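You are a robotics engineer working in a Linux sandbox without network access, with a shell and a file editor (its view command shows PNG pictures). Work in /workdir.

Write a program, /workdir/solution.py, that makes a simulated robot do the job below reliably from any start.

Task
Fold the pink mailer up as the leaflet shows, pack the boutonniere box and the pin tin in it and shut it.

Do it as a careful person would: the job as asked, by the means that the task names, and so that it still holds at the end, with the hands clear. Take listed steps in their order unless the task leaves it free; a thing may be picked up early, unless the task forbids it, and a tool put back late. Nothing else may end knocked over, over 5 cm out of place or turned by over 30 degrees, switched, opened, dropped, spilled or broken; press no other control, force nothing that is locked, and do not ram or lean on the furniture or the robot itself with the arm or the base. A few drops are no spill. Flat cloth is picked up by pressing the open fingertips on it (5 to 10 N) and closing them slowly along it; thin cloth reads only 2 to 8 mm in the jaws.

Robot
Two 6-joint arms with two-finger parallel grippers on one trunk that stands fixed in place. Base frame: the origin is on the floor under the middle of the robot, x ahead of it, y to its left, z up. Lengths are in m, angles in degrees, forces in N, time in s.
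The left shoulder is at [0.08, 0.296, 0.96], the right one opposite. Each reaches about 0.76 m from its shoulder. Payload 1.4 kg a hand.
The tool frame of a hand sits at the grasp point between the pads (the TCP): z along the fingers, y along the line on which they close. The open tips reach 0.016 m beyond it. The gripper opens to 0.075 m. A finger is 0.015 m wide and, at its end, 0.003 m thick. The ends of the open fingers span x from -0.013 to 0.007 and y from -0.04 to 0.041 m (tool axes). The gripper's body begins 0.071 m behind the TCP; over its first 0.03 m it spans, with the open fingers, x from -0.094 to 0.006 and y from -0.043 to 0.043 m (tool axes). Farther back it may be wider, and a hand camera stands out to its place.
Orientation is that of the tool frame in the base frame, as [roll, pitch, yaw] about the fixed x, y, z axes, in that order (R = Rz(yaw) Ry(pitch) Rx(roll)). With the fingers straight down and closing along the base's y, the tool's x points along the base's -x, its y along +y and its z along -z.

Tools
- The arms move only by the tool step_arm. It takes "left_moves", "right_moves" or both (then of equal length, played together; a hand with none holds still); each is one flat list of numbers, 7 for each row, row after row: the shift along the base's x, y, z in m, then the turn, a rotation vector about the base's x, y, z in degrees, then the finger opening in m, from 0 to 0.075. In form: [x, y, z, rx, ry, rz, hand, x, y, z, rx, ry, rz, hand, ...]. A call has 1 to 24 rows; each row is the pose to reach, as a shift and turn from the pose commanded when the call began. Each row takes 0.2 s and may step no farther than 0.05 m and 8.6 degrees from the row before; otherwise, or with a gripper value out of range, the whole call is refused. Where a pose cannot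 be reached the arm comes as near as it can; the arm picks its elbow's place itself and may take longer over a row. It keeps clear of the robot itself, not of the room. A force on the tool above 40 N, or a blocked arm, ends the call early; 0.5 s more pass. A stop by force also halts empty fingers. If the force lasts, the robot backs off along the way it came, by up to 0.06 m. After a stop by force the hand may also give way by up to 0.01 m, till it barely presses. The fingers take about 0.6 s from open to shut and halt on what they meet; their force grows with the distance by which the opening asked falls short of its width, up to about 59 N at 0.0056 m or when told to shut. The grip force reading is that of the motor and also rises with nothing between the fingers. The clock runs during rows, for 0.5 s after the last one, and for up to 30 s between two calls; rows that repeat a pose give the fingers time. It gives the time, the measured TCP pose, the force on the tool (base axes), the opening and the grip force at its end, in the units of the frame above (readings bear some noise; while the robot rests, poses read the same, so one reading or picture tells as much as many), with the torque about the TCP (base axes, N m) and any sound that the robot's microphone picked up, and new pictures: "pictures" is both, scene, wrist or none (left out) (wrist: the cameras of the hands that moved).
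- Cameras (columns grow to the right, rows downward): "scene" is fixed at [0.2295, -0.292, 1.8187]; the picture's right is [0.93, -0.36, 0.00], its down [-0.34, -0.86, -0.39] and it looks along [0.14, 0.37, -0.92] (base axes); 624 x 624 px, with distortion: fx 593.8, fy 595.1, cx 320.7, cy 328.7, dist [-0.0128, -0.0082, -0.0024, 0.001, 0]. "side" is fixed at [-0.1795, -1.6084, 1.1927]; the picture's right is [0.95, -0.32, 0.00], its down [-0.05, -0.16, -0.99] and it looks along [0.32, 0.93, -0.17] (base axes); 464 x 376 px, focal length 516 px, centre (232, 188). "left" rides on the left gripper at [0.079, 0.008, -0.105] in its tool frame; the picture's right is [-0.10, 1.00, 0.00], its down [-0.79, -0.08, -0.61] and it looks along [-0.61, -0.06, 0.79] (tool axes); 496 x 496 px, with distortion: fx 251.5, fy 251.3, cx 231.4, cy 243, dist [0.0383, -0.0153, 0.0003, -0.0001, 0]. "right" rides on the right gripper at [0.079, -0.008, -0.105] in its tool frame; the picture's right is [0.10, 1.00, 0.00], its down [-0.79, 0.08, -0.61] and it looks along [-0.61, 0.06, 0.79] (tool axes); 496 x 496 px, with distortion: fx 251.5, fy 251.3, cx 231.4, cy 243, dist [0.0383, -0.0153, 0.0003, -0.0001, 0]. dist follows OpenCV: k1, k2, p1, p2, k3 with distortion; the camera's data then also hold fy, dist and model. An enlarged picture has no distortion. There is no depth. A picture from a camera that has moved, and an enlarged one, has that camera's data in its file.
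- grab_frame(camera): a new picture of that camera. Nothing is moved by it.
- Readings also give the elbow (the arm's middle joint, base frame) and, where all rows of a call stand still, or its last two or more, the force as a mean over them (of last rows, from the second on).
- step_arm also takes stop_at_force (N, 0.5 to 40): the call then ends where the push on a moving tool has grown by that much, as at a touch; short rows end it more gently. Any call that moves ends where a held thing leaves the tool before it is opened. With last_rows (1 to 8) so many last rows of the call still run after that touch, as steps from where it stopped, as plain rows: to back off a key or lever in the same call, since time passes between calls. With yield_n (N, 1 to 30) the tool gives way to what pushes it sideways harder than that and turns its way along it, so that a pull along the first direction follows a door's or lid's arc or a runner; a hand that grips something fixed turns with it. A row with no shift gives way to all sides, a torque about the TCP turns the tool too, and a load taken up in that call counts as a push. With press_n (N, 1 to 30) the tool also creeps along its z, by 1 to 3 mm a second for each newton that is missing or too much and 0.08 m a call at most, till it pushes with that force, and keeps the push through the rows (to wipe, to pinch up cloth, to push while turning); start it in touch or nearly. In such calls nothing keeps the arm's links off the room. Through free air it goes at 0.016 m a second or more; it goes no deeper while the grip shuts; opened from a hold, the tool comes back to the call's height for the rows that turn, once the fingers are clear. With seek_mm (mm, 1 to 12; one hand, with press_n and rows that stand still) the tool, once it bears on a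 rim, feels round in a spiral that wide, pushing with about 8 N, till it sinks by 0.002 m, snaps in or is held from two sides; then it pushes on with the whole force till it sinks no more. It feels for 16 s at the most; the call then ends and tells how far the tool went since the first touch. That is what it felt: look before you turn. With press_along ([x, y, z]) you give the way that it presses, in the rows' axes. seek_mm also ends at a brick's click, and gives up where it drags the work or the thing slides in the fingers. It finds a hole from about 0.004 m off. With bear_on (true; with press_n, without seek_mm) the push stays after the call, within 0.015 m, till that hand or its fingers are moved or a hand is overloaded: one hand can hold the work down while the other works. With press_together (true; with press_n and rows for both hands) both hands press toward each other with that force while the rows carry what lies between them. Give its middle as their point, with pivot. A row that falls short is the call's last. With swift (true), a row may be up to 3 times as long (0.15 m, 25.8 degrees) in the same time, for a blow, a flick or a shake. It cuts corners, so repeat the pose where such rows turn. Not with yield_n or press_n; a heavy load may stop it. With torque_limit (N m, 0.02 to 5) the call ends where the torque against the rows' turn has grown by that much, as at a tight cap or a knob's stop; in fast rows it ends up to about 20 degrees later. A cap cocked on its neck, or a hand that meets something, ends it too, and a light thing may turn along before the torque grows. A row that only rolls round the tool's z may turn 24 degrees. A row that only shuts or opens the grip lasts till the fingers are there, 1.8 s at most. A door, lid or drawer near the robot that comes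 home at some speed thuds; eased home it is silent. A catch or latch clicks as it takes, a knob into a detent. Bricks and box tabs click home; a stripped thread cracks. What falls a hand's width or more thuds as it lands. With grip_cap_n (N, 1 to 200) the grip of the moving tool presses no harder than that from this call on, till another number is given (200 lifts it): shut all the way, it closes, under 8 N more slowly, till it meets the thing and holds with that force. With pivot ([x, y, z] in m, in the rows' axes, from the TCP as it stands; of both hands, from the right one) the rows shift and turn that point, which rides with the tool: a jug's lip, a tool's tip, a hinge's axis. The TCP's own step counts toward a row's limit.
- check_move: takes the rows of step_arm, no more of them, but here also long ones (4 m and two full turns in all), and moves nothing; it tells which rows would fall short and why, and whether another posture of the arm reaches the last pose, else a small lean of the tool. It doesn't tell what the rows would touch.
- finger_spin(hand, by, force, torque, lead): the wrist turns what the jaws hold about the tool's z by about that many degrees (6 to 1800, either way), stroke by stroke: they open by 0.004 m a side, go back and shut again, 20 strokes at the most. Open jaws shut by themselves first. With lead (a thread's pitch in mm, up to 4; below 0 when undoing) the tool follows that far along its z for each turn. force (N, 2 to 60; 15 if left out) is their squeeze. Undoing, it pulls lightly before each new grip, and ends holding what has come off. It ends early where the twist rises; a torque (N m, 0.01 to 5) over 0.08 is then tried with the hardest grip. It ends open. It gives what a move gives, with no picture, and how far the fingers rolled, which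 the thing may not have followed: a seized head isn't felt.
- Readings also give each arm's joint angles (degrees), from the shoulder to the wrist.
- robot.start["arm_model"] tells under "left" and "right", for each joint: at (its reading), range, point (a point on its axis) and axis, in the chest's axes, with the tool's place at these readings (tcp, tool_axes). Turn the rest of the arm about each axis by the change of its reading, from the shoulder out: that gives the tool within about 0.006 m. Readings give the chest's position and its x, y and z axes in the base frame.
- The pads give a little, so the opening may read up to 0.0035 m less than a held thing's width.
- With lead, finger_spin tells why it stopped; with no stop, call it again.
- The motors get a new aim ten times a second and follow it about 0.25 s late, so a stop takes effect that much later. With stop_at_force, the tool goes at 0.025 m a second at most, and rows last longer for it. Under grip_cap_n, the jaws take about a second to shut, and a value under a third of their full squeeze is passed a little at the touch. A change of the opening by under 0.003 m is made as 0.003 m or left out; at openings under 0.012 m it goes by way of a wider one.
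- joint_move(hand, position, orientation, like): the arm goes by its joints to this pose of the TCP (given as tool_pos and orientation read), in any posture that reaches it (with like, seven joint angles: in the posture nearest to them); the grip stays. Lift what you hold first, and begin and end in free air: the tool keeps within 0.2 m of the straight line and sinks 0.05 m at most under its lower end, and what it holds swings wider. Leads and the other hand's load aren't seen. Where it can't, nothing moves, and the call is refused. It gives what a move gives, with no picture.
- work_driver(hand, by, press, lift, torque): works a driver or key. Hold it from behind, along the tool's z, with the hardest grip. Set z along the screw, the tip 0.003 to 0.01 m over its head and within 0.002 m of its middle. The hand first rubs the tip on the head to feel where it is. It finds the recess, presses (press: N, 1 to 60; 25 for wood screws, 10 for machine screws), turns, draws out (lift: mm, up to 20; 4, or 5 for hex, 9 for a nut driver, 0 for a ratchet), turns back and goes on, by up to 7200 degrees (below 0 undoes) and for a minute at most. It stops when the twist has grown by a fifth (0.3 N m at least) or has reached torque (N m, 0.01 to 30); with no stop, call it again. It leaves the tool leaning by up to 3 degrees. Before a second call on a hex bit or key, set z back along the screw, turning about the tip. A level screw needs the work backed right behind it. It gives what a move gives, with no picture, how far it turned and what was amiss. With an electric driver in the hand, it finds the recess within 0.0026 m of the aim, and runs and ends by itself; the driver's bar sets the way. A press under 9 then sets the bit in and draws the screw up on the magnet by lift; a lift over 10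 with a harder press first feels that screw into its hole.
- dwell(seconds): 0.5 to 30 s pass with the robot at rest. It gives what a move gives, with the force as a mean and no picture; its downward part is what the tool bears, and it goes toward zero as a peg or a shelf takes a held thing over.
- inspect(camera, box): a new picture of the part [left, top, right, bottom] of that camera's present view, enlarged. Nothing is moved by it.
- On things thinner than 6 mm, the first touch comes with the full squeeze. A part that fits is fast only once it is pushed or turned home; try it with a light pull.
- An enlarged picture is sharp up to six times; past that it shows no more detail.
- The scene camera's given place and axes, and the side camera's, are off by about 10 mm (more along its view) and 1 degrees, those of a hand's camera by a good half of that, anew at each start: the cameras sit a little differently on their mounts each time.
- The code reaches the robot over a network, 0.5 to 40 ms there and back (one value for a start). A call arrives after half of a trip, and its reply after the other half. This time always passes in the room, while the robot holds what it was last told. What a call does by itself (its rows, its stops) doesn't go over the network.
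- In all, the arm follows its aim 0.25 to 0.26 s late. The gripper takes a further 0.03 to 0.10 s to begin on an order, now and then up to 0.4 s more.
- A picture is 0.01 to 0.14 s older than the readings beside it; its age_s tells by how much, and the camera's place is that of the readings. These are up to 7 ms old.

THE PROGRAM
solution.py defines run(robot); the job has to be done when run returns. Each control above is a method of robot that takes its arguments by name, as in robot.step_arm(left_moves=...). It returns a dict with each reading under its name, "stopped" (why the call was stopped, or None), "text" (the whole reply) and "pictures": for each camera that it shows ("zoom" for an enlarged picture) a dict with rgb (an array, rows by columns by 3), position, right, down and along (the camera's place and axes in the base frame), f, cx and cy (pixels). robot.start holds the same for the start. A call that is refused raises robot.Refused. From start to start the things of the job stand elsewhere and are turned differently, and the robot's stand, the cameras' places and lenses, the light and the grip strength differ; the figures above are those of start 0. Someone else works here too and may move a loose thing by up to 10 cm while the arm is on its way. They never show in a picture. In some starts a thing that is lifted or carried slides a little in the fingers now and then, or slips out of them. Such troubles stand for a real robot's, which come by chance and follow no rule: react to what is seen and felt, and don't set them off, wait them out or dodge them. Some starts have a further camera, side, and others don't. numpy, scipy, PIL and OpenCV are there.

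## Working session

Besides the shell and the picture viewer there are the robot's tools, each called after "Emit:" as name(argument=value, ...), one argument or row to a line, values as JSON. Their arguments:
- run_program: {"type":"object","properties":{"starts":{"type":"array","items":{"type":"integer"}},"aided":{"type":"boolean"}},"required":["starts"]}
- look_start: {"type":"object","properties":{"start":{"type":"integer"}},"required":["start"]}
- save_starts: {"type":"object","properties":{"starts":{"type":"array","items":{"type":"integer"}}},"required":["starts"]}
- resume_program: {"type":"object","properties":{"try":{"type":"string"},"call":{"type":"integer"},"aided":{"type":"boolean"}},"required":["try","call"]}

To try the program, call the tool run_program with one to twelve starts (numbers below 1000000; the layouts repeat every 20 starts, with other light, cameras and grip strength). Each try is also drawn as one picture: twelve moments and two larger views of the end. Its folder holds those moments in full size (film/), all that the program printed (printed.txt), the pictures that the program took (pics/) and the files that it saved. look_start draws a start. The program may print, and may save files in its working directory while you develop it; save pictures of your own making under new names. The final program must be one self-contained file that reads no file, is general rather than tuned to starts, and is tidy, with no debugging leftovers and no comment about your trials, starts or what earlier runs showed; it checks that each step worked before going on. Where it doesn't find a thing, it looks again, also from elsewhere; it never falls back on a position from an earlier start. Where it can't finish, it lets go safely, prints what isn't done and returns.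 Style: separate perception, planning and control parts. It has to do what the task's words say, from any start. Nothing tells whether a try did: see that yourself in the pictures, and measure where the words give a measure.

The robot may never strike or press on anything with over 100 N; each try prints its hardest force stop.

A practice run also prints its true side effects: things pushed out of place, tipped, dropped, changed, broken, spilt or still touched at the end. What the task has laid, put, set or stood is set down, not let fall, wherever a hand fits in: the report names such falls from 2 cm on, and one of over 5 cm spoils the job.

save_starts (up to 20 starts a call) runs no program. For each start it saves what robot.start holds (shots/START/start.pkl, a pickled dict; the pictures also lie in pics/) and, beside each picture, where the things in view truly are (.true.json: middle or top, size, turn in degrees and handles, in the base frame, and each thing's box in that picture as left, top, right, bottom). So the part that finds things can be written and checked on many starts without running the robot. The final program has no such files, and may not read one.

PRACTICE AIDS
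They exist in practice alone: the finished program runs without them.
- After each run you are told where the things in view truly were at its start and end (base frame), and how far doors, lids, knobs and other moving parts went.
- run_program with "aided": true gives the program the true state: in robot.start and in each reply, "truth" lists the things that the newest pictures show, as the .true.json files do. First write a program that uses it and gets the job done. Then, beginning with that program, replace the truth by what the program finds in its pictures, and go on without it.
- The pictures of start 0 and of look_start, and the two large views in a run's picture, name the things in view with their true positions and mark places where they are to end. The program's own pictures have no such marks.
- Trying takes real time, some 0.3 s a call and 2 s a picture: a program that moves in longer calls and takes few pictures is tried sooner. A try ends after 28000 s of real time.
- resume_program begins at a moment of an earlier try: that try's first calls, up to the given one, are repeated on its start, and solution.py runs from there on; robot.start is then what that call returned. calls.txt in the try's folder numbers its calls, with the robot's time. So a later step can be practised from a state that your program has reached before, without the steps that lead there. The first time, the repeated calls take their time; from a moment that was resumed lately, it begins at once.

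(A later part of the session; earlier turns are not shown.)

```bash
cd /workdir; ls; cat solution.py
```

```text
__pycache__
angles.pkl
cal14.pkl
cal3.pkl
calfit.py
calfit2.py
exp.py
fit14.pkl
fit3.pkl
geo.py
gr.py
h2.py
last.sh
lay.py
lib.py
model.py
mont.py
ops.py
pics
rect.py
runs
shots
solution.py
start0
t.py
tips.py
top.py
v
vis0.py
import sys,os; sys.path.insert(0,'/workdir')
from ops import *
def run(robot):
    b=Y(robot); b.A.update(F=20); b.look()
    RR=OB(L,5,50); T=lambda p: b.P(L,p,RR,0)
    arc=lambda a,r=102,y=86:(56.4+r*np.cos(np.radians(a))+7*np.sin(np.radians(a)),y,r*np.sin(np.radians(a))-5*np.cos(np.radians(a)))
    b.hover(L,arc(45,60,190),RR,0,zs=120)
    b.hold(R,(0,-143),OB(R,15,25),F=24)
    b.mv(L,[T(arc(45,60,50))],step=0.015)
    for A in ((55,70,85,100),(110,120,130),(140,150),(160,),(170,),(180,)):
        b.mv(L,[T(arc(a,60,50)) for a in A],step=0.01,pictures='wrist'); b.st(A[-1],L); guard(b)
    b.side((0,0,50),90); b.last=robot.dwell(seconds=8); b.mv(L,HOLD,pictures='wrist'); b.st('held',L)
    b.mv(L,[T(arc(a,60,50)) for a in range(170,40,-10)]+[T(arc(45,60,190))],step=0.015,pictures='wrist'); b.st('rest',L)
    park(b,L); b.unhold(); b.hover(R,(-130,-60,100),OS(R,0,28),.03); b.look()
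    e=gripF(b,R,-40)
    for A in ((70,80,90),(100,110)):
        b.mv(R,[b.G(a,e) for a in A],step=.01,ang=4,grip_cap_n=25,pictures='wrist'); b.st(A[-1],R)
    b.last=robot.dwell(seconds=5); b.mv(R,[b.G(a,e) for a in (100,90)],pictures='wrist'); b.st('90',R); b.side((0,0,50),70)
    b.save()
```

```bash
cd /workdir; cat lib.py; cat h2.py
```

```text
import numpy as np, pickle, time, re
np.set_printoptions(suppress=True,linewidth=160)
from scipy.spatial.transform import Rotation as Rot
def rv(v): return Rot.from_rotvec(np.radians(v)).as_matrix()
def Rx(a): return rv([a,0,0])
def Ry(a): return rv([0,a,0])
def Rz(a): return rv([0,0,a])
def rpy(o): return Rot.from_euler('xyz',o,degrees=True).as_matrix()
def torpy(R): return Rot.from_matrix(R).as_euler('xyz',degrees=True)
def logR(R): return np.degrees(Rot.from_matrix(R).as_rotvec())
DOWN=np.diag([-1.,1,-1])
J=[0,1,3,4,5,6]
class Kin:
    def __init__(s,start,side):
        m=start['arm_model'][side]
        s.q0=np.array(m['at'])[J]; s.lim=np.array(m['range'])[J]
        s.P=np.array(m['point'])[J]+[0,0,0.96]; s.A=np.array(m['axis'])[J]; s.A/=np.linalg.norm(s.A,axis=1)[:,None]
        s.p0=np.array(m['tcp'])+[0,0,0.96]; s.R0=Rot.from_matrix(np.array(m['tool_axes']).T).as_matrix()
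    def fk(s,q,full=False):
        R=np.eye(3); t=np.zeros(3); Ps=[];As=[];Ts=[]
        for i in range(6):
            Ps.append(R@s.P[i]+t); As.append(R@s.A[i])
            Ri=rv(s.A[i]*(q[i]-s.q0[i]))
            t=t+R@(s.P[i]-Ri@s.P[i]); R=R@Ri; Ts.append((R,t))
        if full: return R@s.p0+t,R@s.R0,np.array(Ps),np.array(As),Ts
        return R@s.p0+t,R@s.R0
    def ik(s,p,R,q=None):
        q=np.array(s.q0 if q is None else q,float)
        for it in range(60):
            pp,RR,Ps,As,_=s.fk(q,True)
            e=np.r_[p-pp,0.2*np.radians(logR(R@RR.T))]
            if np.linalg.norm(e)<1e-4: break
            Jm=np.vstack([np.cross(As,pp-Ps).T,0.2*As.T])
            dq=np.degrees(np.linalg.solve(Jm.T@Jm+1e-5*np.eye(6),Jm.T@e))
            dq*=min(1,20/np.abs(dq).max())
            q=np.clip(q+dq,s.lim[:,0],s.lim[:,1])
        return q,np.linalg.norm(e)
class Bot:
    def __init__(s,robot,cmd=None):
        s.r=robot; s.last=robot.start; s.log=[]
        s.cmd=cmd or {h:[np.array(s.last[h+'_tool_pos']),rpy(s.last[h+'_orientation']),min(0.075,s.last[h+'_width'])] for h in ('left','right')}
    def pose(s,h): return np.array(s.last[h+'_tool_pos']),rpy(s.last[h+'_orientation'])
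    def dense(s,h,way,step,ang):
        p,R,w=s.cmd[h]; out=[]
        for (p1,R1,w1) in way:
            p1=p if p1 is None else np.array(p1,float); R1=R if R1 is None else R1; w1=w if w1 is None else w1
            d=logR(R1@R.T); n=max(1,int(np.ceil(max(np.linalg.norm(p1-p)/step,np.linalg.norm(d)/ang))))
            for k in range(1,n+1): out.append((p+(p1-p)*k/n,rv(d*k/n)@R,w+(w1-w)*k/n))
            p,R,w=p1,R1,w1
        return out
    def go(s,left=None,right=None,step=0.04,ang=8,pictures=None,**kw):
        D={h:s.dense(h,w,step,ang) for h,w in (('left',left),('right',right)) if w}
        n=max(len(d) for d in D.values())
        for h in D: D[h]+= [D[h][-1]]*(n-len(D[h]))
        for i in range(0,n,24):
            a={}
            for h in D:
                p,R,w=s.cmd[h]
                a[h+'_moves']=[float(x) for (p1,R1,w1) in D[h][i:i+24] for x in (*(p1-p),*logR(R1@R.T),min(0.075,max(0,w1)))]
            if pictures and i+24>=n: a['pictures']=pictures
            r=s.r.step_arm(**a,**kw); s.last=r
            for h in D: s.cmd[h]=list(D[h][i:i+24][-1])
            odd=[l for l in r['text'].split('\n') if not re.match(r'(t:|left_|right_|chest|stops so far|left joints allow|right joints allow)',l)]
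            if odd: print('NOTE',' / '.join(odd)[:160])
            if r['stopped'] or any('row ' in l for l in odd):
                for h in D: s.cmd[h][0],s.cmd[h][1]=s.pose(h)
                break
        return r
    def show(s,h,tag=''):
        p,R=s.pose(h); c=s.cmd[h]
        print(tag,h,'t',s.last['t'],'p',np.round(p,4),'err',np.round((p-c[0])*1000,1),'rot',np.round(logR(R@c[1].T),1),'F',s.last[h+'_wrist_force'],'w',s.last[h+'_width'],'g',s.last[h+'_grip_force'])
def truth(r): return {t['name'].replace('pink mailer ',''):t for t in r.get('truth',[])}
import cv2
def camR(c): return np.array([c['right'],c['down'],c['along']],float)
def project(c,P):
    d=(np.atleast_2d(P)-np.array(c['position']))@camR(c).T
    x=d[:,0]/d[:,2]; y=d[:,1]/d[:,2]
    if 'dist' in c:
        k1,k2,p1,p2,k3=c['dist']; r=x*x+y*y; g=1+k1*r+k2*r*r+k3*r**3
        x,y=x*g+2*p1*x*y+p2*(r+2*x*x),y*g+p1*(r+2*y*y)+2*p2*x*y
    return np.c_[c['cx']+c['f']*x,c['cy']+c.get('fy',c['f'])*y]
def zoom_at(robot,cam,c,P,half):
    u,v=project(c,P)[0]; H,W=c['rgb'].shape[:2]; hv=half*H/W
    u=np.clip(u,half,W-half); v=np.clip(v,hv,H-hv)
    return robot.inspect(camera=cam,box=[int(u-half),int(v-hv),int(u+half),int(v+hv)])
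def Mframe(T):
    m=T['pink mailer']; return np.array(m['centre'][:2]+[0.73]),Rz(m['yaw']+90)
import os,re
def startno(): return int(re.search(r'start(\d+)',os.getcwd()).group(1))
SH={'outer wall':'O','inner wall':'I','wall top':'T','front ear':'FE','back ear':'BE','lid wing':'W','front wall':'F','back wall':'B','tuck flap':'K','left ':'l','right ':'r'}
def short(k):
    for a,b in SH.items(): k=k.replace(a,b)
    return k
def state(r):
    T=truth(r); m=T.get('pink mailer',{})
    return ' '.join(f"{short(k)}={v['now']:.0f}" for k,v in sorted(T.items()) if 'now' in v and abs(v['now'])>0.4)+f" | {m.get('centre')} {m.get('yaw')} {m.get('tilt')}"
def tcp(tip,R): return tip-R@[0,0,0.016]
from exp import *
from model import *
L,R='left','right'
SG={L:1,R:-1}
def OB(h,back=0,out=0): return Rx(-out*SG[h])@Ry(-back)@DOWN          # camera toward robot, jaws along Y
def OS(h,out=0,back=0): return Ry(-back)@Rx(-out*SG[h])@Rz(-90*SG[h])@DOWN  # camera outboard, jaws along X
HOLD=[(None,None,None)]
class Y(X):
    def __init__(s,robot):
        s.A={}
        try: s.A=pickle.load(open('/workdir/angles.pkl','rb')) if robot.start['t']>0 else {}
        except Exception: pass
        super().__init__(robot)
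    def track(s):
        T={short(k).replace('lid','L').replace('pink mailer','base'):v for k,v in truth(s.last).items()}
        for k,v in T.items():
            if 'now' in v and k in PAN: s.A[k]=v['now']
        ks=[k for k in T if k in PAN and all(c in T for c in chain(k))]
        if len(ks)<2: return
        ref=lambda k:{'lW':(176.5,101),'rW':(176.5,-101),'lI':(0,192),'rI':(0,-192)}.get(k,(np.sign(centre(k)[0])*87.7,np.sign(centre(k)[1])*110) if k[-1]=='E' else centre(k)[:2])
        A=np.array([place(s.A,k,[*ref(k),1.5])[:2] for k in ks])/1000; B=np.array([T[k]['centre'][:2] for k in ks])
        a=A-A.mean(0); b=B-B.mean(0); th=np.arctan2((a[:,0]*b[:,1]-a[:,1]*b[:,0]).sum(),(a*b).sum()); s.RM=Rz(np.degrees(th))
        s.c=np.r_[B.mean(0)-s.RM[:2,:2]@A.mean(0),0.73]
    def look(s):
        r=s.r.grab_frame(camera='scene'); s.last={**s.last,'truth':r['truth']}; s.track()
    def st(s,tag,h=None,f=0):
        c,RM=s.c,s.RM; s.track()
        print(tag,*([s.tip(h,f).round(),s.F(h).round(),round(s.last[h+'_width']*1000,1),s.last[h+'_grip_force']] if h else []),' '.join(f'{k}={v:.0f}' for k,v in s.A.items() if abs(v)>1.6),'|',(s.c[:2]*1000).round(),round(np.degrees(np.arctan2(s.RM[1,0],s.RM[0,0])),1))
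        s.c,s.RM=c,RM
    def P(s,h,tip,RR,w,f=0,F=None):
        pc,Rc,w=super().P(h,tip,RR,w,f)
        if F is None: return pc,Rc,w
        q,_=s.K[h].ik(pc,Rc,s.q(h)); p,R0,Ps,As,_=s.K[h].fk(q,True); pt=p+R0@[0,f*w/2,0.016]
        dq=np.degrees(np.cross(As,pt-Ps)@(s.RM@np.array(F,float))/[280,380,280,19,15,10]); p2,R2=s.K[h].fk(q+dq)
        return pc+p2-p,R2@R0.T@Rc,w
    def sync(s,h): s.cmd[h][0],s.cmd[h][1]=s.pose(h)
    def touch(s,h,tip,RR,w,f=0):
        x,y,z=tip; s.sync(h); s.mv(h,[s.P(h,(x,y,z+4),RR,w,f)],step=0.008); f0=s.F(h)[2]
        for dz in np.arange(2,-10,-1.5):
            s.mv(h,[s.P(h,(x,y,z+dz),RR,w,f)])
            if s.F(h)[2]>f0+4.5: break
        return s.tip(h,f)[2]
    def hold(s,h,xy,RR,F=18,w=0):
        s.hover(h,(*xy,22),RR,w); z=s.touch(h,(*xy,3+6*abs(RR[2,0])),RR,w)
        s.mv(h,[s.P(h,(*xy,z-.5),RR,w,0,(0,0,-F*k)) for k in (.4,.7,1)]); s.st('hold',h); s.track(); s.held=(h,xy,RR,w)
    def unhold(s):
        h,xy,RR,w=s.held; s.track(); t=s.tip(h); s.mv(h,[s.P(h,t+[0,0,1],RR,w)],step=0.004); s.mv(h,[s.P(h,t+[0,0,20],RR,w),s.P(h,t+[0,0,130],RR,w)]); s.sync(h)
    def mv(s,h,way,**k): return s.go(**{h:way},**k)
    def hover(s,h,tip,RR,w,f=0,zs=140):
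        p,R0,_=s.cmd[h]; t=s.P(h,tip,RR,w,f); top=max(0.73+zs/1000,0)
        way=[]
        if p[2]<top: way.append((np.r_[p[:2],top],R0,None))
        way.append((np.r_[t[0][:2],max(top,t[0][2])],t[1],w)); way.append(t); s.mv(h,way); s.sync(h); s.mv(h,[t])
    def press(s,h,tip,RR,w,f=0,F=13):
        x,y,z=tip; s.mv(h,[s.P(h,(x,y,z+6),RR,w,f)],step=0.01); f0=s.F(h)[2]
        for dz in (1,-1,-3,-5,-7,-9,-11,-13):
            s.mv(h,[s.P(h,(x,y,z+dz),RR,w,f)],step=0.003)
            if s.F(h)[2]>F: break
        return z+dz
    def drag(s,h,goal,head):
        s.track(); RR=OS(h,10); s.hover(h,(0,0,25),RR,0.075); z=s.press(h,(0,0,3),RR,0.075,F=9)
        c0,R0=s.c.copy(),s.RM.copy(); d=logR(Rz(head)@R0.T); n=int(max(np.linalg.norm(np.r_[goal,.73]-c0)/0.015,abs(d[2])/4))+1; way=[]
        for k in range(1,n+1):
            s.c=c0+(np.r_[goal,.73]-c0)*k/n; s.RM=rv(d*k/n)@R0; way.append(s.P(h,(0,0,z),RR,0.075))
        s.mv(h,way+HOLD); s.mv(h,[s.P(h,(0,0,40),RR,0.075)],step=0.01); s.track(); s.st('drag')
    def prise(s,h,inner,u,R0,amax=30,cap=10,a0=-1.5,F=11):
        """inner: (x,y) of inner pad; u: outward unit dir"""
        u=np.array([*u,0.]); ax=np.cross(u,[0,0,1]); f=-np.sign(R0[:,1]@u); O=lambda a: rv(ax*a)@R0
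        low=lambda a: 6*abs(O(a)[2,0])
        s.hover(h,(*inner,25),O(a0),.075,f); z=s.press(h,(*inner,3+low(0)),O(a0),.075,f,F)
        T=lambda a,w,wc: (*s.P(h,(*inner,z),O(a),w,f)[:2],wc)
        s.mv(h,[T(a0,.071,.055)]+HOLD*5,grip_cap_n=cap); w=s.last[h+'_width']; s.st('close',h,f)
        s.mv(h,[T(a,w-a*4e-5,.045) for a in np.arange(a0+3,amax+1,3.5)]); s.st('rot',h,f)
        s.mv(h,[T(amax,.07,.075)]+HOLD,grip_cap_n=200); s.mv(h,[s.P(h,(*inner,z+50),O(amax*.6),.075,f)],step=0.015); s.st('rel')
    def save(s): pickle.dump(s.A,open('/workdir/angles.pkl','wb'))
def cloud(w):
    """gripper surface points, mm, tool axes, origin at the tip centre"""
    P=[]
    for d in np.r_[0:30:3,30:106:5]:
        fl=np.interp(d,[0,40,58],[6,46,94]); th=np.interp(d,[0,28,70],[2,7,25])
        for x in np.linspace(-fl,6,max(3,int(fl/8))):
            for s in (1,-1): P+=[(x,s*w/2,-d),(x,s*(w/2+th),-d)]
    for d in (80,92,105): P+=[(x,y,-d) for x in np.linspace(-94,6,8) for y in np.linspace(-41,41,7)]
    for d in range(110,260,15): P+=[(-44+32*np.cos(a),32*np.sin(a),-d) for a in np.arange(0,6.2,.6)]
    P+=[(x,0,-145) for x in range(0,70,10)]+[(x,y,-d) for x in (65,85,105) for y in (-20,0,20) for d in (118,135,152)]
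    return np.array(P,float)
def inpoly(poly,p):
    a=np.array(poly); b=np.roll(a,-1,0); x,y=p[:,:1],p[:,1:2]
    return (((a[:,1]>y)!=(b[:,1]>y))&(x<a[:,0]+(y-a[:,1])*(b[:,0]-a[:,0])/(b[:,1]-a[:,1]+1e-12))).sum(1)%2==1
def behind(A,k,uv,RR,w=0,f=0,ks=None,side=-1):
    """tip position at which the gripper just touches panels ks from the underside (side=-1), tip over uv of panel k"""
    Fr=frames(A); C=(cloud(w*1000)-[0,f*w*500,0])@RR.T; tip=place(A,k,[*uv,1.5]); n=Fr[k][0][:,2]*side; best=0
    for kk in ks or [k]:
        Rk,t=Fr[kk]; loc=(C+tip-t)@Rk; m=inpoly(PAN[kk][3],loc[:,:2])
        if f: m&=(cloud(w*1000)[:,1]*f>0)
        if m.any(): best=max(best,(1.5-side*(loc[m,2]-1.5)).max())
    return tip+n*best
```

```bash
cd /workdir; cat ops.py; cat model.py; cat exp.py
```

```text
from h2 import *
def ratchet(s,key,h,inner,u,R0,span,ups=(24,32,36),cap=12,F=18,a0=-2.5,dz=0.06):
    u=np.array([*u,0.]); ax=np.cross(u,[0,0,1]); f=-np.sign(R0[:,1]@u); O=lambda a: rv(ax*a)@R0
    s.hover(h,(*inner,22),O(a0),.075,f); z=s.touch(h,(*inner,3+6*abs(R0[2,0])),O(a0),.075,f)
    T=lambda a,w,wc,k=1: (*s.P(h,(*inner,z-.5),O(a),w,f,(0,0,-F*k))[:2],wc)
    def show(a):
        s.track(); print(f"{a}:{s.A.get(key,-9):.0f} w{s.last[h+'_width']*1000:.1f} g{s.last[h+'_grip_force']:.0f} F{s.F(h)[2]:.0f} {s.tip(h,f).round()}",end=' | ')
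    print(key,end=' ')
    for up in ups:
        s.mv(h,[T(a0,.075,.075,.5),T(a0,.075,.075)]); c0=s.c.copy()
        s.mv(h,[T(a0,span,span-.008)]+HOLD*4,grip_cap_n=cap); w=s.last[h+'_width']; s.track(); 
        s.mv(h,[T(a,w-a*4e-5,span-.012) for a in np.linspace(a0,up,6)[1:]],ang=8.5,pictures='wrist'); show('up')
        s.mv(h,[T(up,.07,.075)]+HOLD,grip_cap_n=200); s.mv(h,[T(a,.075,.075) for a in np.linspace(up,a0+3,5)[1:]],ang=8.5,pictures='wrist'); show('dn'); print()
    s.mv(h,[s.P(h,(*inner,z+2),O(3),.075,f)],step=0.004); s.mv(h,[s.P(h,(*inner,z+60),O(3),.075,f)],step=0.015); s.sync(h)
def servo(s,h,pts,RR,w=0,f=0,lim=15,**k):
    """go through pts, then take out the lag"""
    off=getattr(s,'off',np.zeros(3))
    s.mv(h,[s.P(h,np.array(p)+off,RR,w,f) for p in pts],**k); s.track()
    e=np.array(pts[-1])-s.tip(h,f); off=off+0.7*e; s.off=off*min(1,lim/np.linalg.norm(off))
def guard(s):
    c,RM=s.c,s.RM; s.track()
    if np.linalg.norm(c-s.c)>0.015: s.st('MOVED'); raise SystemExit
def lift(s,h,z=150):
    p,R0=s.pose(h); s.cmd[h][0],s.cmd[h][1]=p,R0; s.mv(h,[(p+[0,0,.02],None,None),(np.r_[p[:2],max(p[2]+.02,.73+z/1000)],None,None)],step=0.02)
def slide(s,h,goal,head,RR,xy=(0,0),F=12):
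    s.look(); s.hover(h,(*xy,25),RR,0.075); z=s.touch(h,(*xy,3+6*abs(RR[2,0])),RR,0.075)
    T=lambda k,dz=0: s.P(h,(*xy,z-.5+dz),RR,.075,0,(0,0,-F*k))
    s.mv(h,[T(.5),T(1)])
    c0,R0=s.c.copy(),s.RM.copy(); d=logR(Rz(head)@R0.T); n=int(max(np.linalg.norm(np.r_[goal,.73]-c0)/0.012,abs(d[2])/3))+1; way=[]
    for k in range(1,n+1):
        s.c=c0+(np.r_[goal,.73]-c0)*k/n; s.RM=rv(d*k/n)@R0; way.append(T(1))
    s.mv(h,way+HOLD,pictures='wrist'); s.st('slid',h)
    s.mv(h,[T(k) for k in np.linspace(1,0,12)]+[T(0,dz) for dz in (.5,1,1.5,2,2.5,3,4,6,10,20,40)],pictures='wrist'); s.st('unloaded',h); s.look()
def park(s,h,y=.25,x=.36): 
    lift(s,h,170); s.mv(h,[(np.array([x,y*SG[h],.95]),OB(h),None)]); s.sync(h)
def slide(s,h,goal,head,RR,xy=(0,0),F=4,w=.075):
    s.look(); s.hover(h,(*xy,25),RR,w); z=s.touch(h,(*xy,3+6*abs(RR[2,0])),RR,w)
    T=lambda dz=0: s.P(h,(*xy,z+dz),RR,w)
    s.sync(h); c0,R0=s.c.copy(),s.RM.copy(); d=logR(Rz(head)@R0.T); n=min(20,int(max(np.linalg.norm(np.r_[goal,.73]-c0)/0.008,abs(d[2])/2))+1); way=[]
    for k in range(1,n+1):
        s.c=c0+(np.r_[goal,.73]-c0)*k/n; s.RM=rv(d*k/n)@R0; way.append(T())
    r=s.mv(h,way+HOLD*2,pictures='wrist',press_n=F); s.st('slid',h); print(s.cmd[h][0]-s.pose(h)[0])
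    s.mv(h,[(s.cmd[h][0]+[0,0,dz/1000],None,None) for dz in (.5,1,1.5,2,2.5,3,3.5,4,5,6,8,10,20,40)],pictures='wrist'); s.st('unloaded',h); s.sync(h); s.look()
def things(s):
    for k,v in truth(s.last).items():
        if k in ('boutonniere box','pin tin'): s.T[k]=v
def movebox(s,h,to,yaw):
    s.look(); things(s); B=s.T['boutonniere box']; loc=lambda p: s.RM.T@(np.r_[p[:2],.73]-s.c)*1000
    p=loc(B['centre']); O=lambda y: s.RM.T@Ry(-15)@Rz((y+90)%180-90)@DOWN
    s.hover(h,p+[0,0,45],O(B['yaw']),.075); s.mv(h,[s.P(h,p+[0,0,8],O(B['yaw']),.075)],step=.01); s.mv(h,[(None,None,0.03)]+HOLD*4,grip_cap_n=15)
    q=loc(np.array(to)); s.mv(h,[s.P(h,p+[0,0,50],O(B['yaw']),.03),s.P(h,q+[0,0,50],O(yaw),.03)],step=.02); s.mv(h,[s.P(h,q+[0,0,8.5],O(yaw),.03)],step=.01)
    s.mv(h,[(None,None,.075)]+HOLD*2,grip_cap_n=200); lift(s,h)
def prise2(s,key,h,inner,u,R0,span,up=36,cap=10,F=20,a0=-2.5,t=4):
    u=np.array([*u,0.]); ax=np.cross(u,[0,0,1]); f=-np.sign(R0[:,1]@u); O=lambda a: rv(ax*a)@R0
    s.hover(h,(*inner,35),O(a0),.075,f); z=s.touch(h,(*inner,3+6*abs(R0[2,0])),O(a0),.075,f)
    T=lambda a,w,wc,k=1: (*s.P(h,(*inner,z-.5),O(a),w,f,(0,0,-F*k))[:2],wc)
    s.mv(h,[T(a0,.075,.075,.5),T(a0,.075,.075)])
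    s.mv(h,[T(a0,span,span-.008)]+HOLD*4,grip_cap_n=cap); w=s.last[h+'_width']
    s.mv(h,[T(a,w-a*4e-5,span-.014) for a in np.linspace(a0,up,7)[1:]],ang=8.5,pictures='wrist'); s.st(key+' up',h,f); s.last=s.r.dwell(seconds=t)
    s.mv(h,[T(up,.07,.075)]+HOLD+[T(a,.075,.075,k) for a,k in ((up-7,.6),(up-14,.3),(up-20,0))],grip_cap_n=200)
    s.mv(h,[s.P(h,(*inner,z+4),O(up-20),.075,f)],step=0.004); s.mv(h,[s.P(h,(*inner,z+60),O(up-20),.075,f)],step=0.015,pictures='wrist'); s.sync(h); s.track(); s.st('dn')
def gripF(s,h,y,top=118,t0=28,out=0):
    a0=s.A['F']; O=lambda t: OS(h,out,t); RR=O(t0); f=int(-np.sign(RR[0,1])); ax=RR[:,2]; w=.03
    e=(place({'F':a0},'F',[-121,y,0])[2]-9)/-ax[2]
    arc=lambda a: place({'F':a},'F',[-121,y,0])+ax*e
    p=arc(a0)+[1,0,0]; T=lambda p,w: s.P(h,p,RR,w,f)
    s.hover(h,p+[-15,0,20],RR,w,f); s.mv(h,[T(p+[-15,0,0],w),T(p,w)],step=0.005,pictures='wrist'); s.st('under',h,f)
    way=[T(arc(a)+[0,0,4],max(0.003,(e*np.tan(np.radians(90-t0-a))+4)/1000)) for a in np.linspace(a0+6,90-t0,7)]
    s.mv(h,way+[(None,None,0)]+HOLD*3,grip_cap_n=8,pictures='wrist'); s.st('closed',h)
    G=lambda a,d: s.P(h,place({'F':a},'F',[-121+d,y,1.5]),O(90-a),0)
    s.G=G; return e
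from lib import *
T2=1.5
def mir(poly): return poly+[(x,-y) for x,y in poly[::-1]]
# name: (parent, hinge point (x,y), outward direction, polygon)
PAN={'base':(None,(0,0),(1,0),[(56.4,88.3),(-56.4,88.3),(-56.4,-88.3),(56.4,-88.3)]),
 'F':('base',(-56.4,0),(-1,0),mir([(-56.4,85),(-121,85)])),
 'B':('base',(56.4,0),(1,0),mir([(56.4,85),(121.9,85)])),
 'L':('B',(121.9,0),(1,0),mir([(121.9,77.3),(231.8,77.3)])),
 'K':('L',(231.8,0),(1,0),mir([(231.8,72.4),(270,72.4),(280,69.7),(287.3,62.4),(290,52.4)]))}
EAR=[(59.2,85),(119.2,85),(117.3,112),(103,137),(63.3,137),(59.2,133)]
for n,s in (('l',1),('r',-1)):
    f=lambda poly,a=1:[(a*x,s*y) for x,y in poly]
    PAN[n+'FE']=('F',(0,85*s),(0,s),f(EAR,-1)); PAN[n+'BE']=('B',(0,85*s),(0,s),f(EAR))
    PAN[n+'O']=('base',(0,88.3*s),(0,s),f([(57.7,88.3),(57.7,153.3),(-57.7,153.3),(-57.7,88.3)]))
    PAN[n+'T']=(n+'O',(0,153.3*s),(0,s),f([(53.6,153.3),(53.6,160.3),(-53.6,160.3),(-53.6,153.3)]))
    PAN[n+'I']=(n+'T',(0,160.3*s),(0,s),f([(53.6,160.3),(50.6,222.2),(-50.6,222.2),(-53.6,160.3)]))
    PAN[n+'W']=('L',(0,77.3*s),(0,s),f([(224.5,77.3),(204.5,132.8),(170.5,132.8),(146.5,115.8),(136.7,105.3),(129.6,94.7),(125.8,84.3),(124.5,77.3)]))
def frames(A):
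    F={}
    for k,(par,h,d,_) in PAN.items():
        if par is None: F[k]=(np.eye(3),np.zeros(3)); continue
        h=np.array([*h,T2]); R=rv(np.cross([*d,0],[0,0,1])*A.get(k,0)); Rp,tp=F[par]
        F[k]=(Rp@R,tp+Rp@(h-R@h))
    return F
def place(A,k,p):
    R,t=frames(A)[k]; return np.array(p,float)@R.T+t
def centre(k):
    P=np.array(PAN[k][3]); return np.r_[(P.min(0)+P.max(0))/2,T2]
def chain(k): return [] if k=='base' else chain(PAN[k][0])+[k]
from vis0 import *
from tips import tip_offset
def skew(t): return np.array([[0,-t[2],t[1]],[t[2],0,-t[0]],[-t[1],t[0],0]])
def feats(K,q,pc=None):
    p,R,Ps,As,Ts=K.fk(q,True); pc=p if pc is None else pc
    Js=np.vstack([np.cross(As,pc-Ps).T,As.T])
    com=[(Ps[1]+Ps[2])/2,(Ps[2]+Ps[3])/2,(Ps[3]+Ps[4])/2,Ps[5],p+R@[-0.04,0,-0.1]]; ms=[1.2,1.0,0.4,0.4,0.6]
    G=np.array([sum(ms[k]*np.cross(com[k]-Ps[j],[0,0,-9.8])@As[j] for k in range(max(j-1,0),5)) for j in range(6)])
    M=np.zeros((6,6)); M[:3,:3]=R; M[3:,3:]=R
    B=np.eye(6); B[:3,3:]=-skew(pc-Ps[0])
    return np.hstack([M,Js,Js*G*0.3,B*([.1]*3+[.3]*3)])
def makecal(sn):
    res=pickle.load(open(f'fit{sn}.pkl','rb')); st,out=pickle.load(open(f'runs/011_start{sn}/cal.pkl','rb')); cal={}
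    for h in ('left','right'):
        K=Kin(st,h); A=[];b=[]
        for hh,r,c,c2,n,m,C in res:
            if hh!=h: continue
            q=np.array(r[h+'_joint angles'])[J]; pc=np.array(c['position']); e=np.r_[c2['position']-pc,np.radians(logR(camR(c2).T@camR(c)))]
            W=np.linalg.cholesky(np.linalg.inv(C+np.diag([1e-3]*3+[3e-3]*3)**2)).T; A.append(W@feats(K,q,pc)); b.append(W@e)
        A=np.array(A);b=np.array(b); w=np.ones(len(A)); sg=np.r_[[.005]*3,[.01]*3,[0.03]*18]
        for it in range(4):
            x=np.linalg.lstsq(np.vstack([(A*w[:,None,None]).reshape(-1,24),np.diag(1/sg)]),np.r_[(b*w[:,None]).ravel(),np.zeros(24)],rcond=None)[0]
            w=1/np.sqrt(1+((b-A@x)**2).sum(1)/6)
        O=[tip_offset(r['pictures'][h],np.array(r[h+'_tool_pos']),rpy(r[h+'_orientation']),r[h+'_width']) for hh,r in out if hh==h]
        cal[h]=(x,np.median([o for o in O if o is not None],0))
    pickle.dump(cal,open(f'cal{sn}.pkl','wb'))
class X(Bot):
    """true-frame control in mailer coordinates (mm), tip = fingertip centre"""
    def __init__(s,robot):
        super().__init__(robot); sn=startno(); s.st0=pickle.load(open(f'/workdir/shots/{sn}/start.pkl','rb'))
        s.cal=pickle.load(open(f'/workdir/cal{sn}.pkl','rb')); s.K={h:Kin(s.st0,h) for h in s.cal}
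        cwd=os.getcwd(); os.chdir('/workdir'); s.c,s.RM=exactM(sn); os.chdir(cwd); s.c0,s.RM0=s.c.copy(),s.RM.copy(); s.T0=truth({'truth':__import__('json').load(open(f'/workdir/shots/{sn}/pics/000_scene.true.json'))['things']})['pink mailer']
        s.T={}; s.track()
    def track(s):
        m=truth(s.last).get('pink mailer')
        if m: s.c=s.c0+np.r_[np.array(m['centre'][:2])-s.T0['centre'][:2],0]; s.RM=Rz(m['yaw']-s.T0['yaw'])@s.RM0
    def W(s,x,y,z): return s.c+s.RM@np.array([x,y,z])/1000
    def true(s,h,p,R,q):
        x,t=s.cal[h]; m=np.array([0.079,0.008 if h=='left' else -0.008,-0.105]); pc=p+R@m
        e=feats(s.K[h],q,pc)@x; R2=rv(np.degrees(e[3:]))@R
        return pc+e[:3]-R2@(m+t),R2
    def q(s,h): return np.array(s.last[h+'_joint angles'])[J]
    def P(s,h,tip,RR,w,f=0):
        """f=-1/+1: the pad of the finger on that side of tool y; 0: centre"""
        R=s.RM@RR; p=s.W(*tip)-R@[0,f*w/2,0.016]; pc,Rc=p,R; q=s.q(h)
        for it in range(3):
            q,e=s.K[h].ik(pc,Rc,q); pt,Rt=s.true(h,pc,Rc,q); pc=pc+p-pt; Rc=R@Rt.T@Rc
        if e>2e-3: print('IK',h,np.round(tip),round(e,3),q.round())
        return (pc,Rc,w)
    def tip(s,h,f=0):
        p,R=s.true(h,*s.pose(h),s.q(h)); return s.RM.T@(p+R@[0,f*s.last[h+'_width']/2,0.016]-s.c)*1000
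    def F(s,h): return s.RM.T@np.array(s.last[h+'_wrist_force'])
    def st(s,tag,h=None,f=0):
        print(tag,*([s.tip(h,f).round(1),s.F(h).round()] if h else []),state(s.last).split('|')[0])
    def side(s,m,half): return zoom_at(s.r,'side',s.st0['pictures']['side'],s.W(*m),half)
    def scene(s,m,half):
        r=zoom_at(s.r,'scene',s.st0['pictures']['scene'],s.W(*m),half)
        return r
if __name__=='__main__':
    makecal(3); makecal(14)
```

Emit:
resume_program(
  try="034_start3",
  call=159,
  aided=true,
)

```text
start 3: the program ran to its end; ended at 292 s after 37 calls; force stops 0; side effects: none; picture: runs/035_start3/film.png
truly, at the start (base frame, m): pink mailer middle [0.357, -0.023, 0.731], turned -95.0 degrees; boutonniere box middle [0.467, -0.245, 0.742], turned 132.0 degrees; pink mailer inside top [0.361, -0.023, 0.733], turned -95.0 degrees; pin tin middle [0.489, 0.353, 0.739], turned 49.0 degrees; pink mailer left wall top middle [0.371, 0.134, 0.731], turned to 0.0 degrees (shut 90.0, open 0.0); pink mailer left inner wall middle [0.374, 0.169, 0.731], turned to 0.0 degrees (shut 90.0, open 0.0); pink mailer left outer wall middle [0.368, 0.098, 0.731], turned to -0.0 degrees (shut 90.0, open 0.0); pink mailer left front ear middle [0.279, 0.095, 0.731], turned to -0.0 degrees (shut 90.0, open 0.0); pink mailer left back ear middle [0.454, 0.079, 0.731], turned to 0.0 degrees (shut 90.0, open 0.0); short cream rose middle [0.336, 0.383, 0.808], turned -90.0 degrees; short cream rose middle [0.246, 0.383, 0.808], turned -90.0 degrees; pink mailer front wall middle [0.269, -0.015, 0.731], turned to 0.0 degrees (shut 90.0, open 0.0); pink mailer left lid wing middle [0.542, 0.062, 0.731], turned to 0.0 degrees (shut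 90.0, open 0.0); pink mailer back wall middle [0.446, -0.031, 0.731], turned to -0.0 degrees (shut 90.0, open 0.0); short red rose middle [0.336, 0.459, 0.808], turned -90.0 degrees; pink mailer lid middle [0.533, -0.038, 0.731], turned to -0.0 degrees (shut 90.0, open 0.0)
truly, at the end (base frame, m): pink mailer middle [0.452, -0.014, 0.731], turned -94.0 degrees; boutonniere box middle [0.538, -0.221, 0.742], turned 134.0 degrees; pink mailer inside top [0.456, -0.015, 0.733], turned -94.0 degrees; pink mailer front wall middle [0.365, -0.007, 0.743], turned to 20.7 degrees (shut 90.0, open 0.0); pink mailer right front ear middle [0.358, -0.117, 0.743], turned to 1.1 degrees (shut 90.0, open 0.0); pink mailer right outer wall middle [0.442, -0.135, 0.732], turned to 0.1 degrees (shut 90.0, open 0.0); pink mailer left front ear middle [0.375, 0.102, 0.743], turned to 0.0 degrees (shut 90.0, open 0.0); short cream rose middle [0.336, 0.383, 0.808], turned -90.0 degrees; pink mailer right wall top middle [0.44, -0.171, 0.732], turned to 0.9 degrees (shut 90.0, open 0.0); pink mailer back wall middle [0.513, -0.019, 0.764], turned to 81.5 degrees (shut 90.0, open 0.0); pink mailer right inner wall middle [0.437, -0.205, 0.739], turned to 11.7 degrees (shut 90.0, open 0.0); pink mailer right back ear middle [0.511, -0.128, 0.761], turned to -16.2 degrees (shut 90.0, open 0.0); pink mailer lid middle [0.525, -0.02, 0.85], turned to 0.4 degrees (shut 90.0, open 0.0); pink mailer right lid wing middle [0.518, -0.121, 0.85], turned to 0.0 degrees (shut 90.0, open 0.0); pink mailer left outer wall middle [0.461, 0.106, 0.732], turned to 0.1 degrees (shut 90.0, open 0.0); short red rose middle [0.336, 0.459, 0.808], turned -90.0 degrees
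truly, parts that move: pink mailer left wall top turns from 90 (shut) to 0 (open) degrees: 0 at the start, 0 to 0 on the way, -0 at the end; pink mailer left inner wall turns from 90 (shut) to 0 (open) degrees: 0 at the start, 0 to 0 on the way, -0 at the end; pink mailer left outer wall turns from 90 (shut) to 0 (open) degrees: -0 at the start, -0 to 0.3 on the way, 0.1 at the end; pink mailer left front ear turns from 90 (shut) to 0 (open) degrees: -0 at the start, -0 to -0 on the way, 0 at the end; pink mailer left back ear turns from 90 (shut) to 0 (open) degrees: 0 at the start, -33.9 to 0 on the way, -16.2 at the end; pink mailer front wall turns from 90 (shut) to 0 (open) degrees: 0 at the start, 0 to 44.7 on the way, 20.7 at the end; pink mailer left lid wing turns from 90 (shut) to 0 (open) degrees: 0 at the start, 0 to 25.8 on the way, 25.7 at the end; pink mailer back wall turns from 90 (shut) to 0 (open) degrees: -0 at the start, -0 to 149.5 on the way, 81.5 at the end
hold [  -2. -146.    2.] [-1. -1. 21.] 0.0 39.8 lBE=-9 F=20 lW=26 B=70 rI=12 rBE=-9 | [393. -11.] -5.8
100 [55. 48. 58.] [ 5.  0. -1.] 0.0 38.3 lBE=-9 F=20 lW=26 B=99 rI=12 rBE=-9 | [392. -11.] -5.7
130 [27. 49. 48.] [ 2. -0. -0.] 0.0 38.0 lBE=-9 F=20 lW=26 B=129 rI=12 rBE=-9 | [392. -11.] -5.7
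150 [18. 46. 38.] [4. 2. 3.] 0.0 38.1 lBE=-12 F=20 lW=26 B=141 rI=12 rBE=-12 | [392. -11.] -5.7
160 [17. 44. 34.] [2. 3. 7.] 0.0 37.9 lBE=-16 F=20 lW=26 B=144 rI=12 rBE=-16 | [392. -11.] -5.7
170 [17. 41. 31.] [ 3.  4. 10.] 0.0 37.6 lBE=-19 F=20 lW=26 B=145 rI=12 rBE=-19 | [392. -11.] -5.7
180 [17. 38. 27.] [ 4.  5. 14.] 0.0 37.6 lBE=-23 F=20 lW=26 B=147 rI=12 rBE=-23 | [392. -11.] -5.7
held [16. 38. 26.] [ 5.  4. 14.] 0.0 37.8 lBE=-34 F=20 lW=26 B=150 rI=12 rBE=-34 | [392. -11.] -5.7
rest [111. 185.  37.] [-3. -1.  0.] 0.0 37.8 lBE=-16 F=20 lW=26 B=89 rI=12 rBE=-16 | [389. -10.] -4.5
under [-112.  -40.   10.] [-1. -2.  1.] 30.9 0.1 lBE=-16 F=20 lW=26 B=89 rI=12 rBE=-16 | [389. -10.] -4.5
closed [-106.  -39.   50.] [-1.  1. -1.] 4.8 7.8 lBE=-16 F=31 lW=26 B=82 rI=12 rBE=-16 | [415. -10.] -3.7
90 [-99. -40.  53.] [-2. -1.  2.] 5.4 27.1 lBE=-16 F=45 lW=26 B=82 rI=12 rBE=-16 | [432. -13.] -4.7
NOTE stopped in row 6 (right hand): the held thing left the tool; the commanded pose is now the measured one
110 [-104.  -40.   50.] [1. 1. 0.] 0.0 41.7 lBE=-16 F=21 lW=26 B=82 rI=12 rBE=-16 | [452. -14.] -4.4
90 [-120.  -41.   51.] [ 1.  2. -1.] 0.0 41.3 lBE=-16 F=21 lW=26 B=82 rI=12 rBE=-16 | [452. -14.] -4.4
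```

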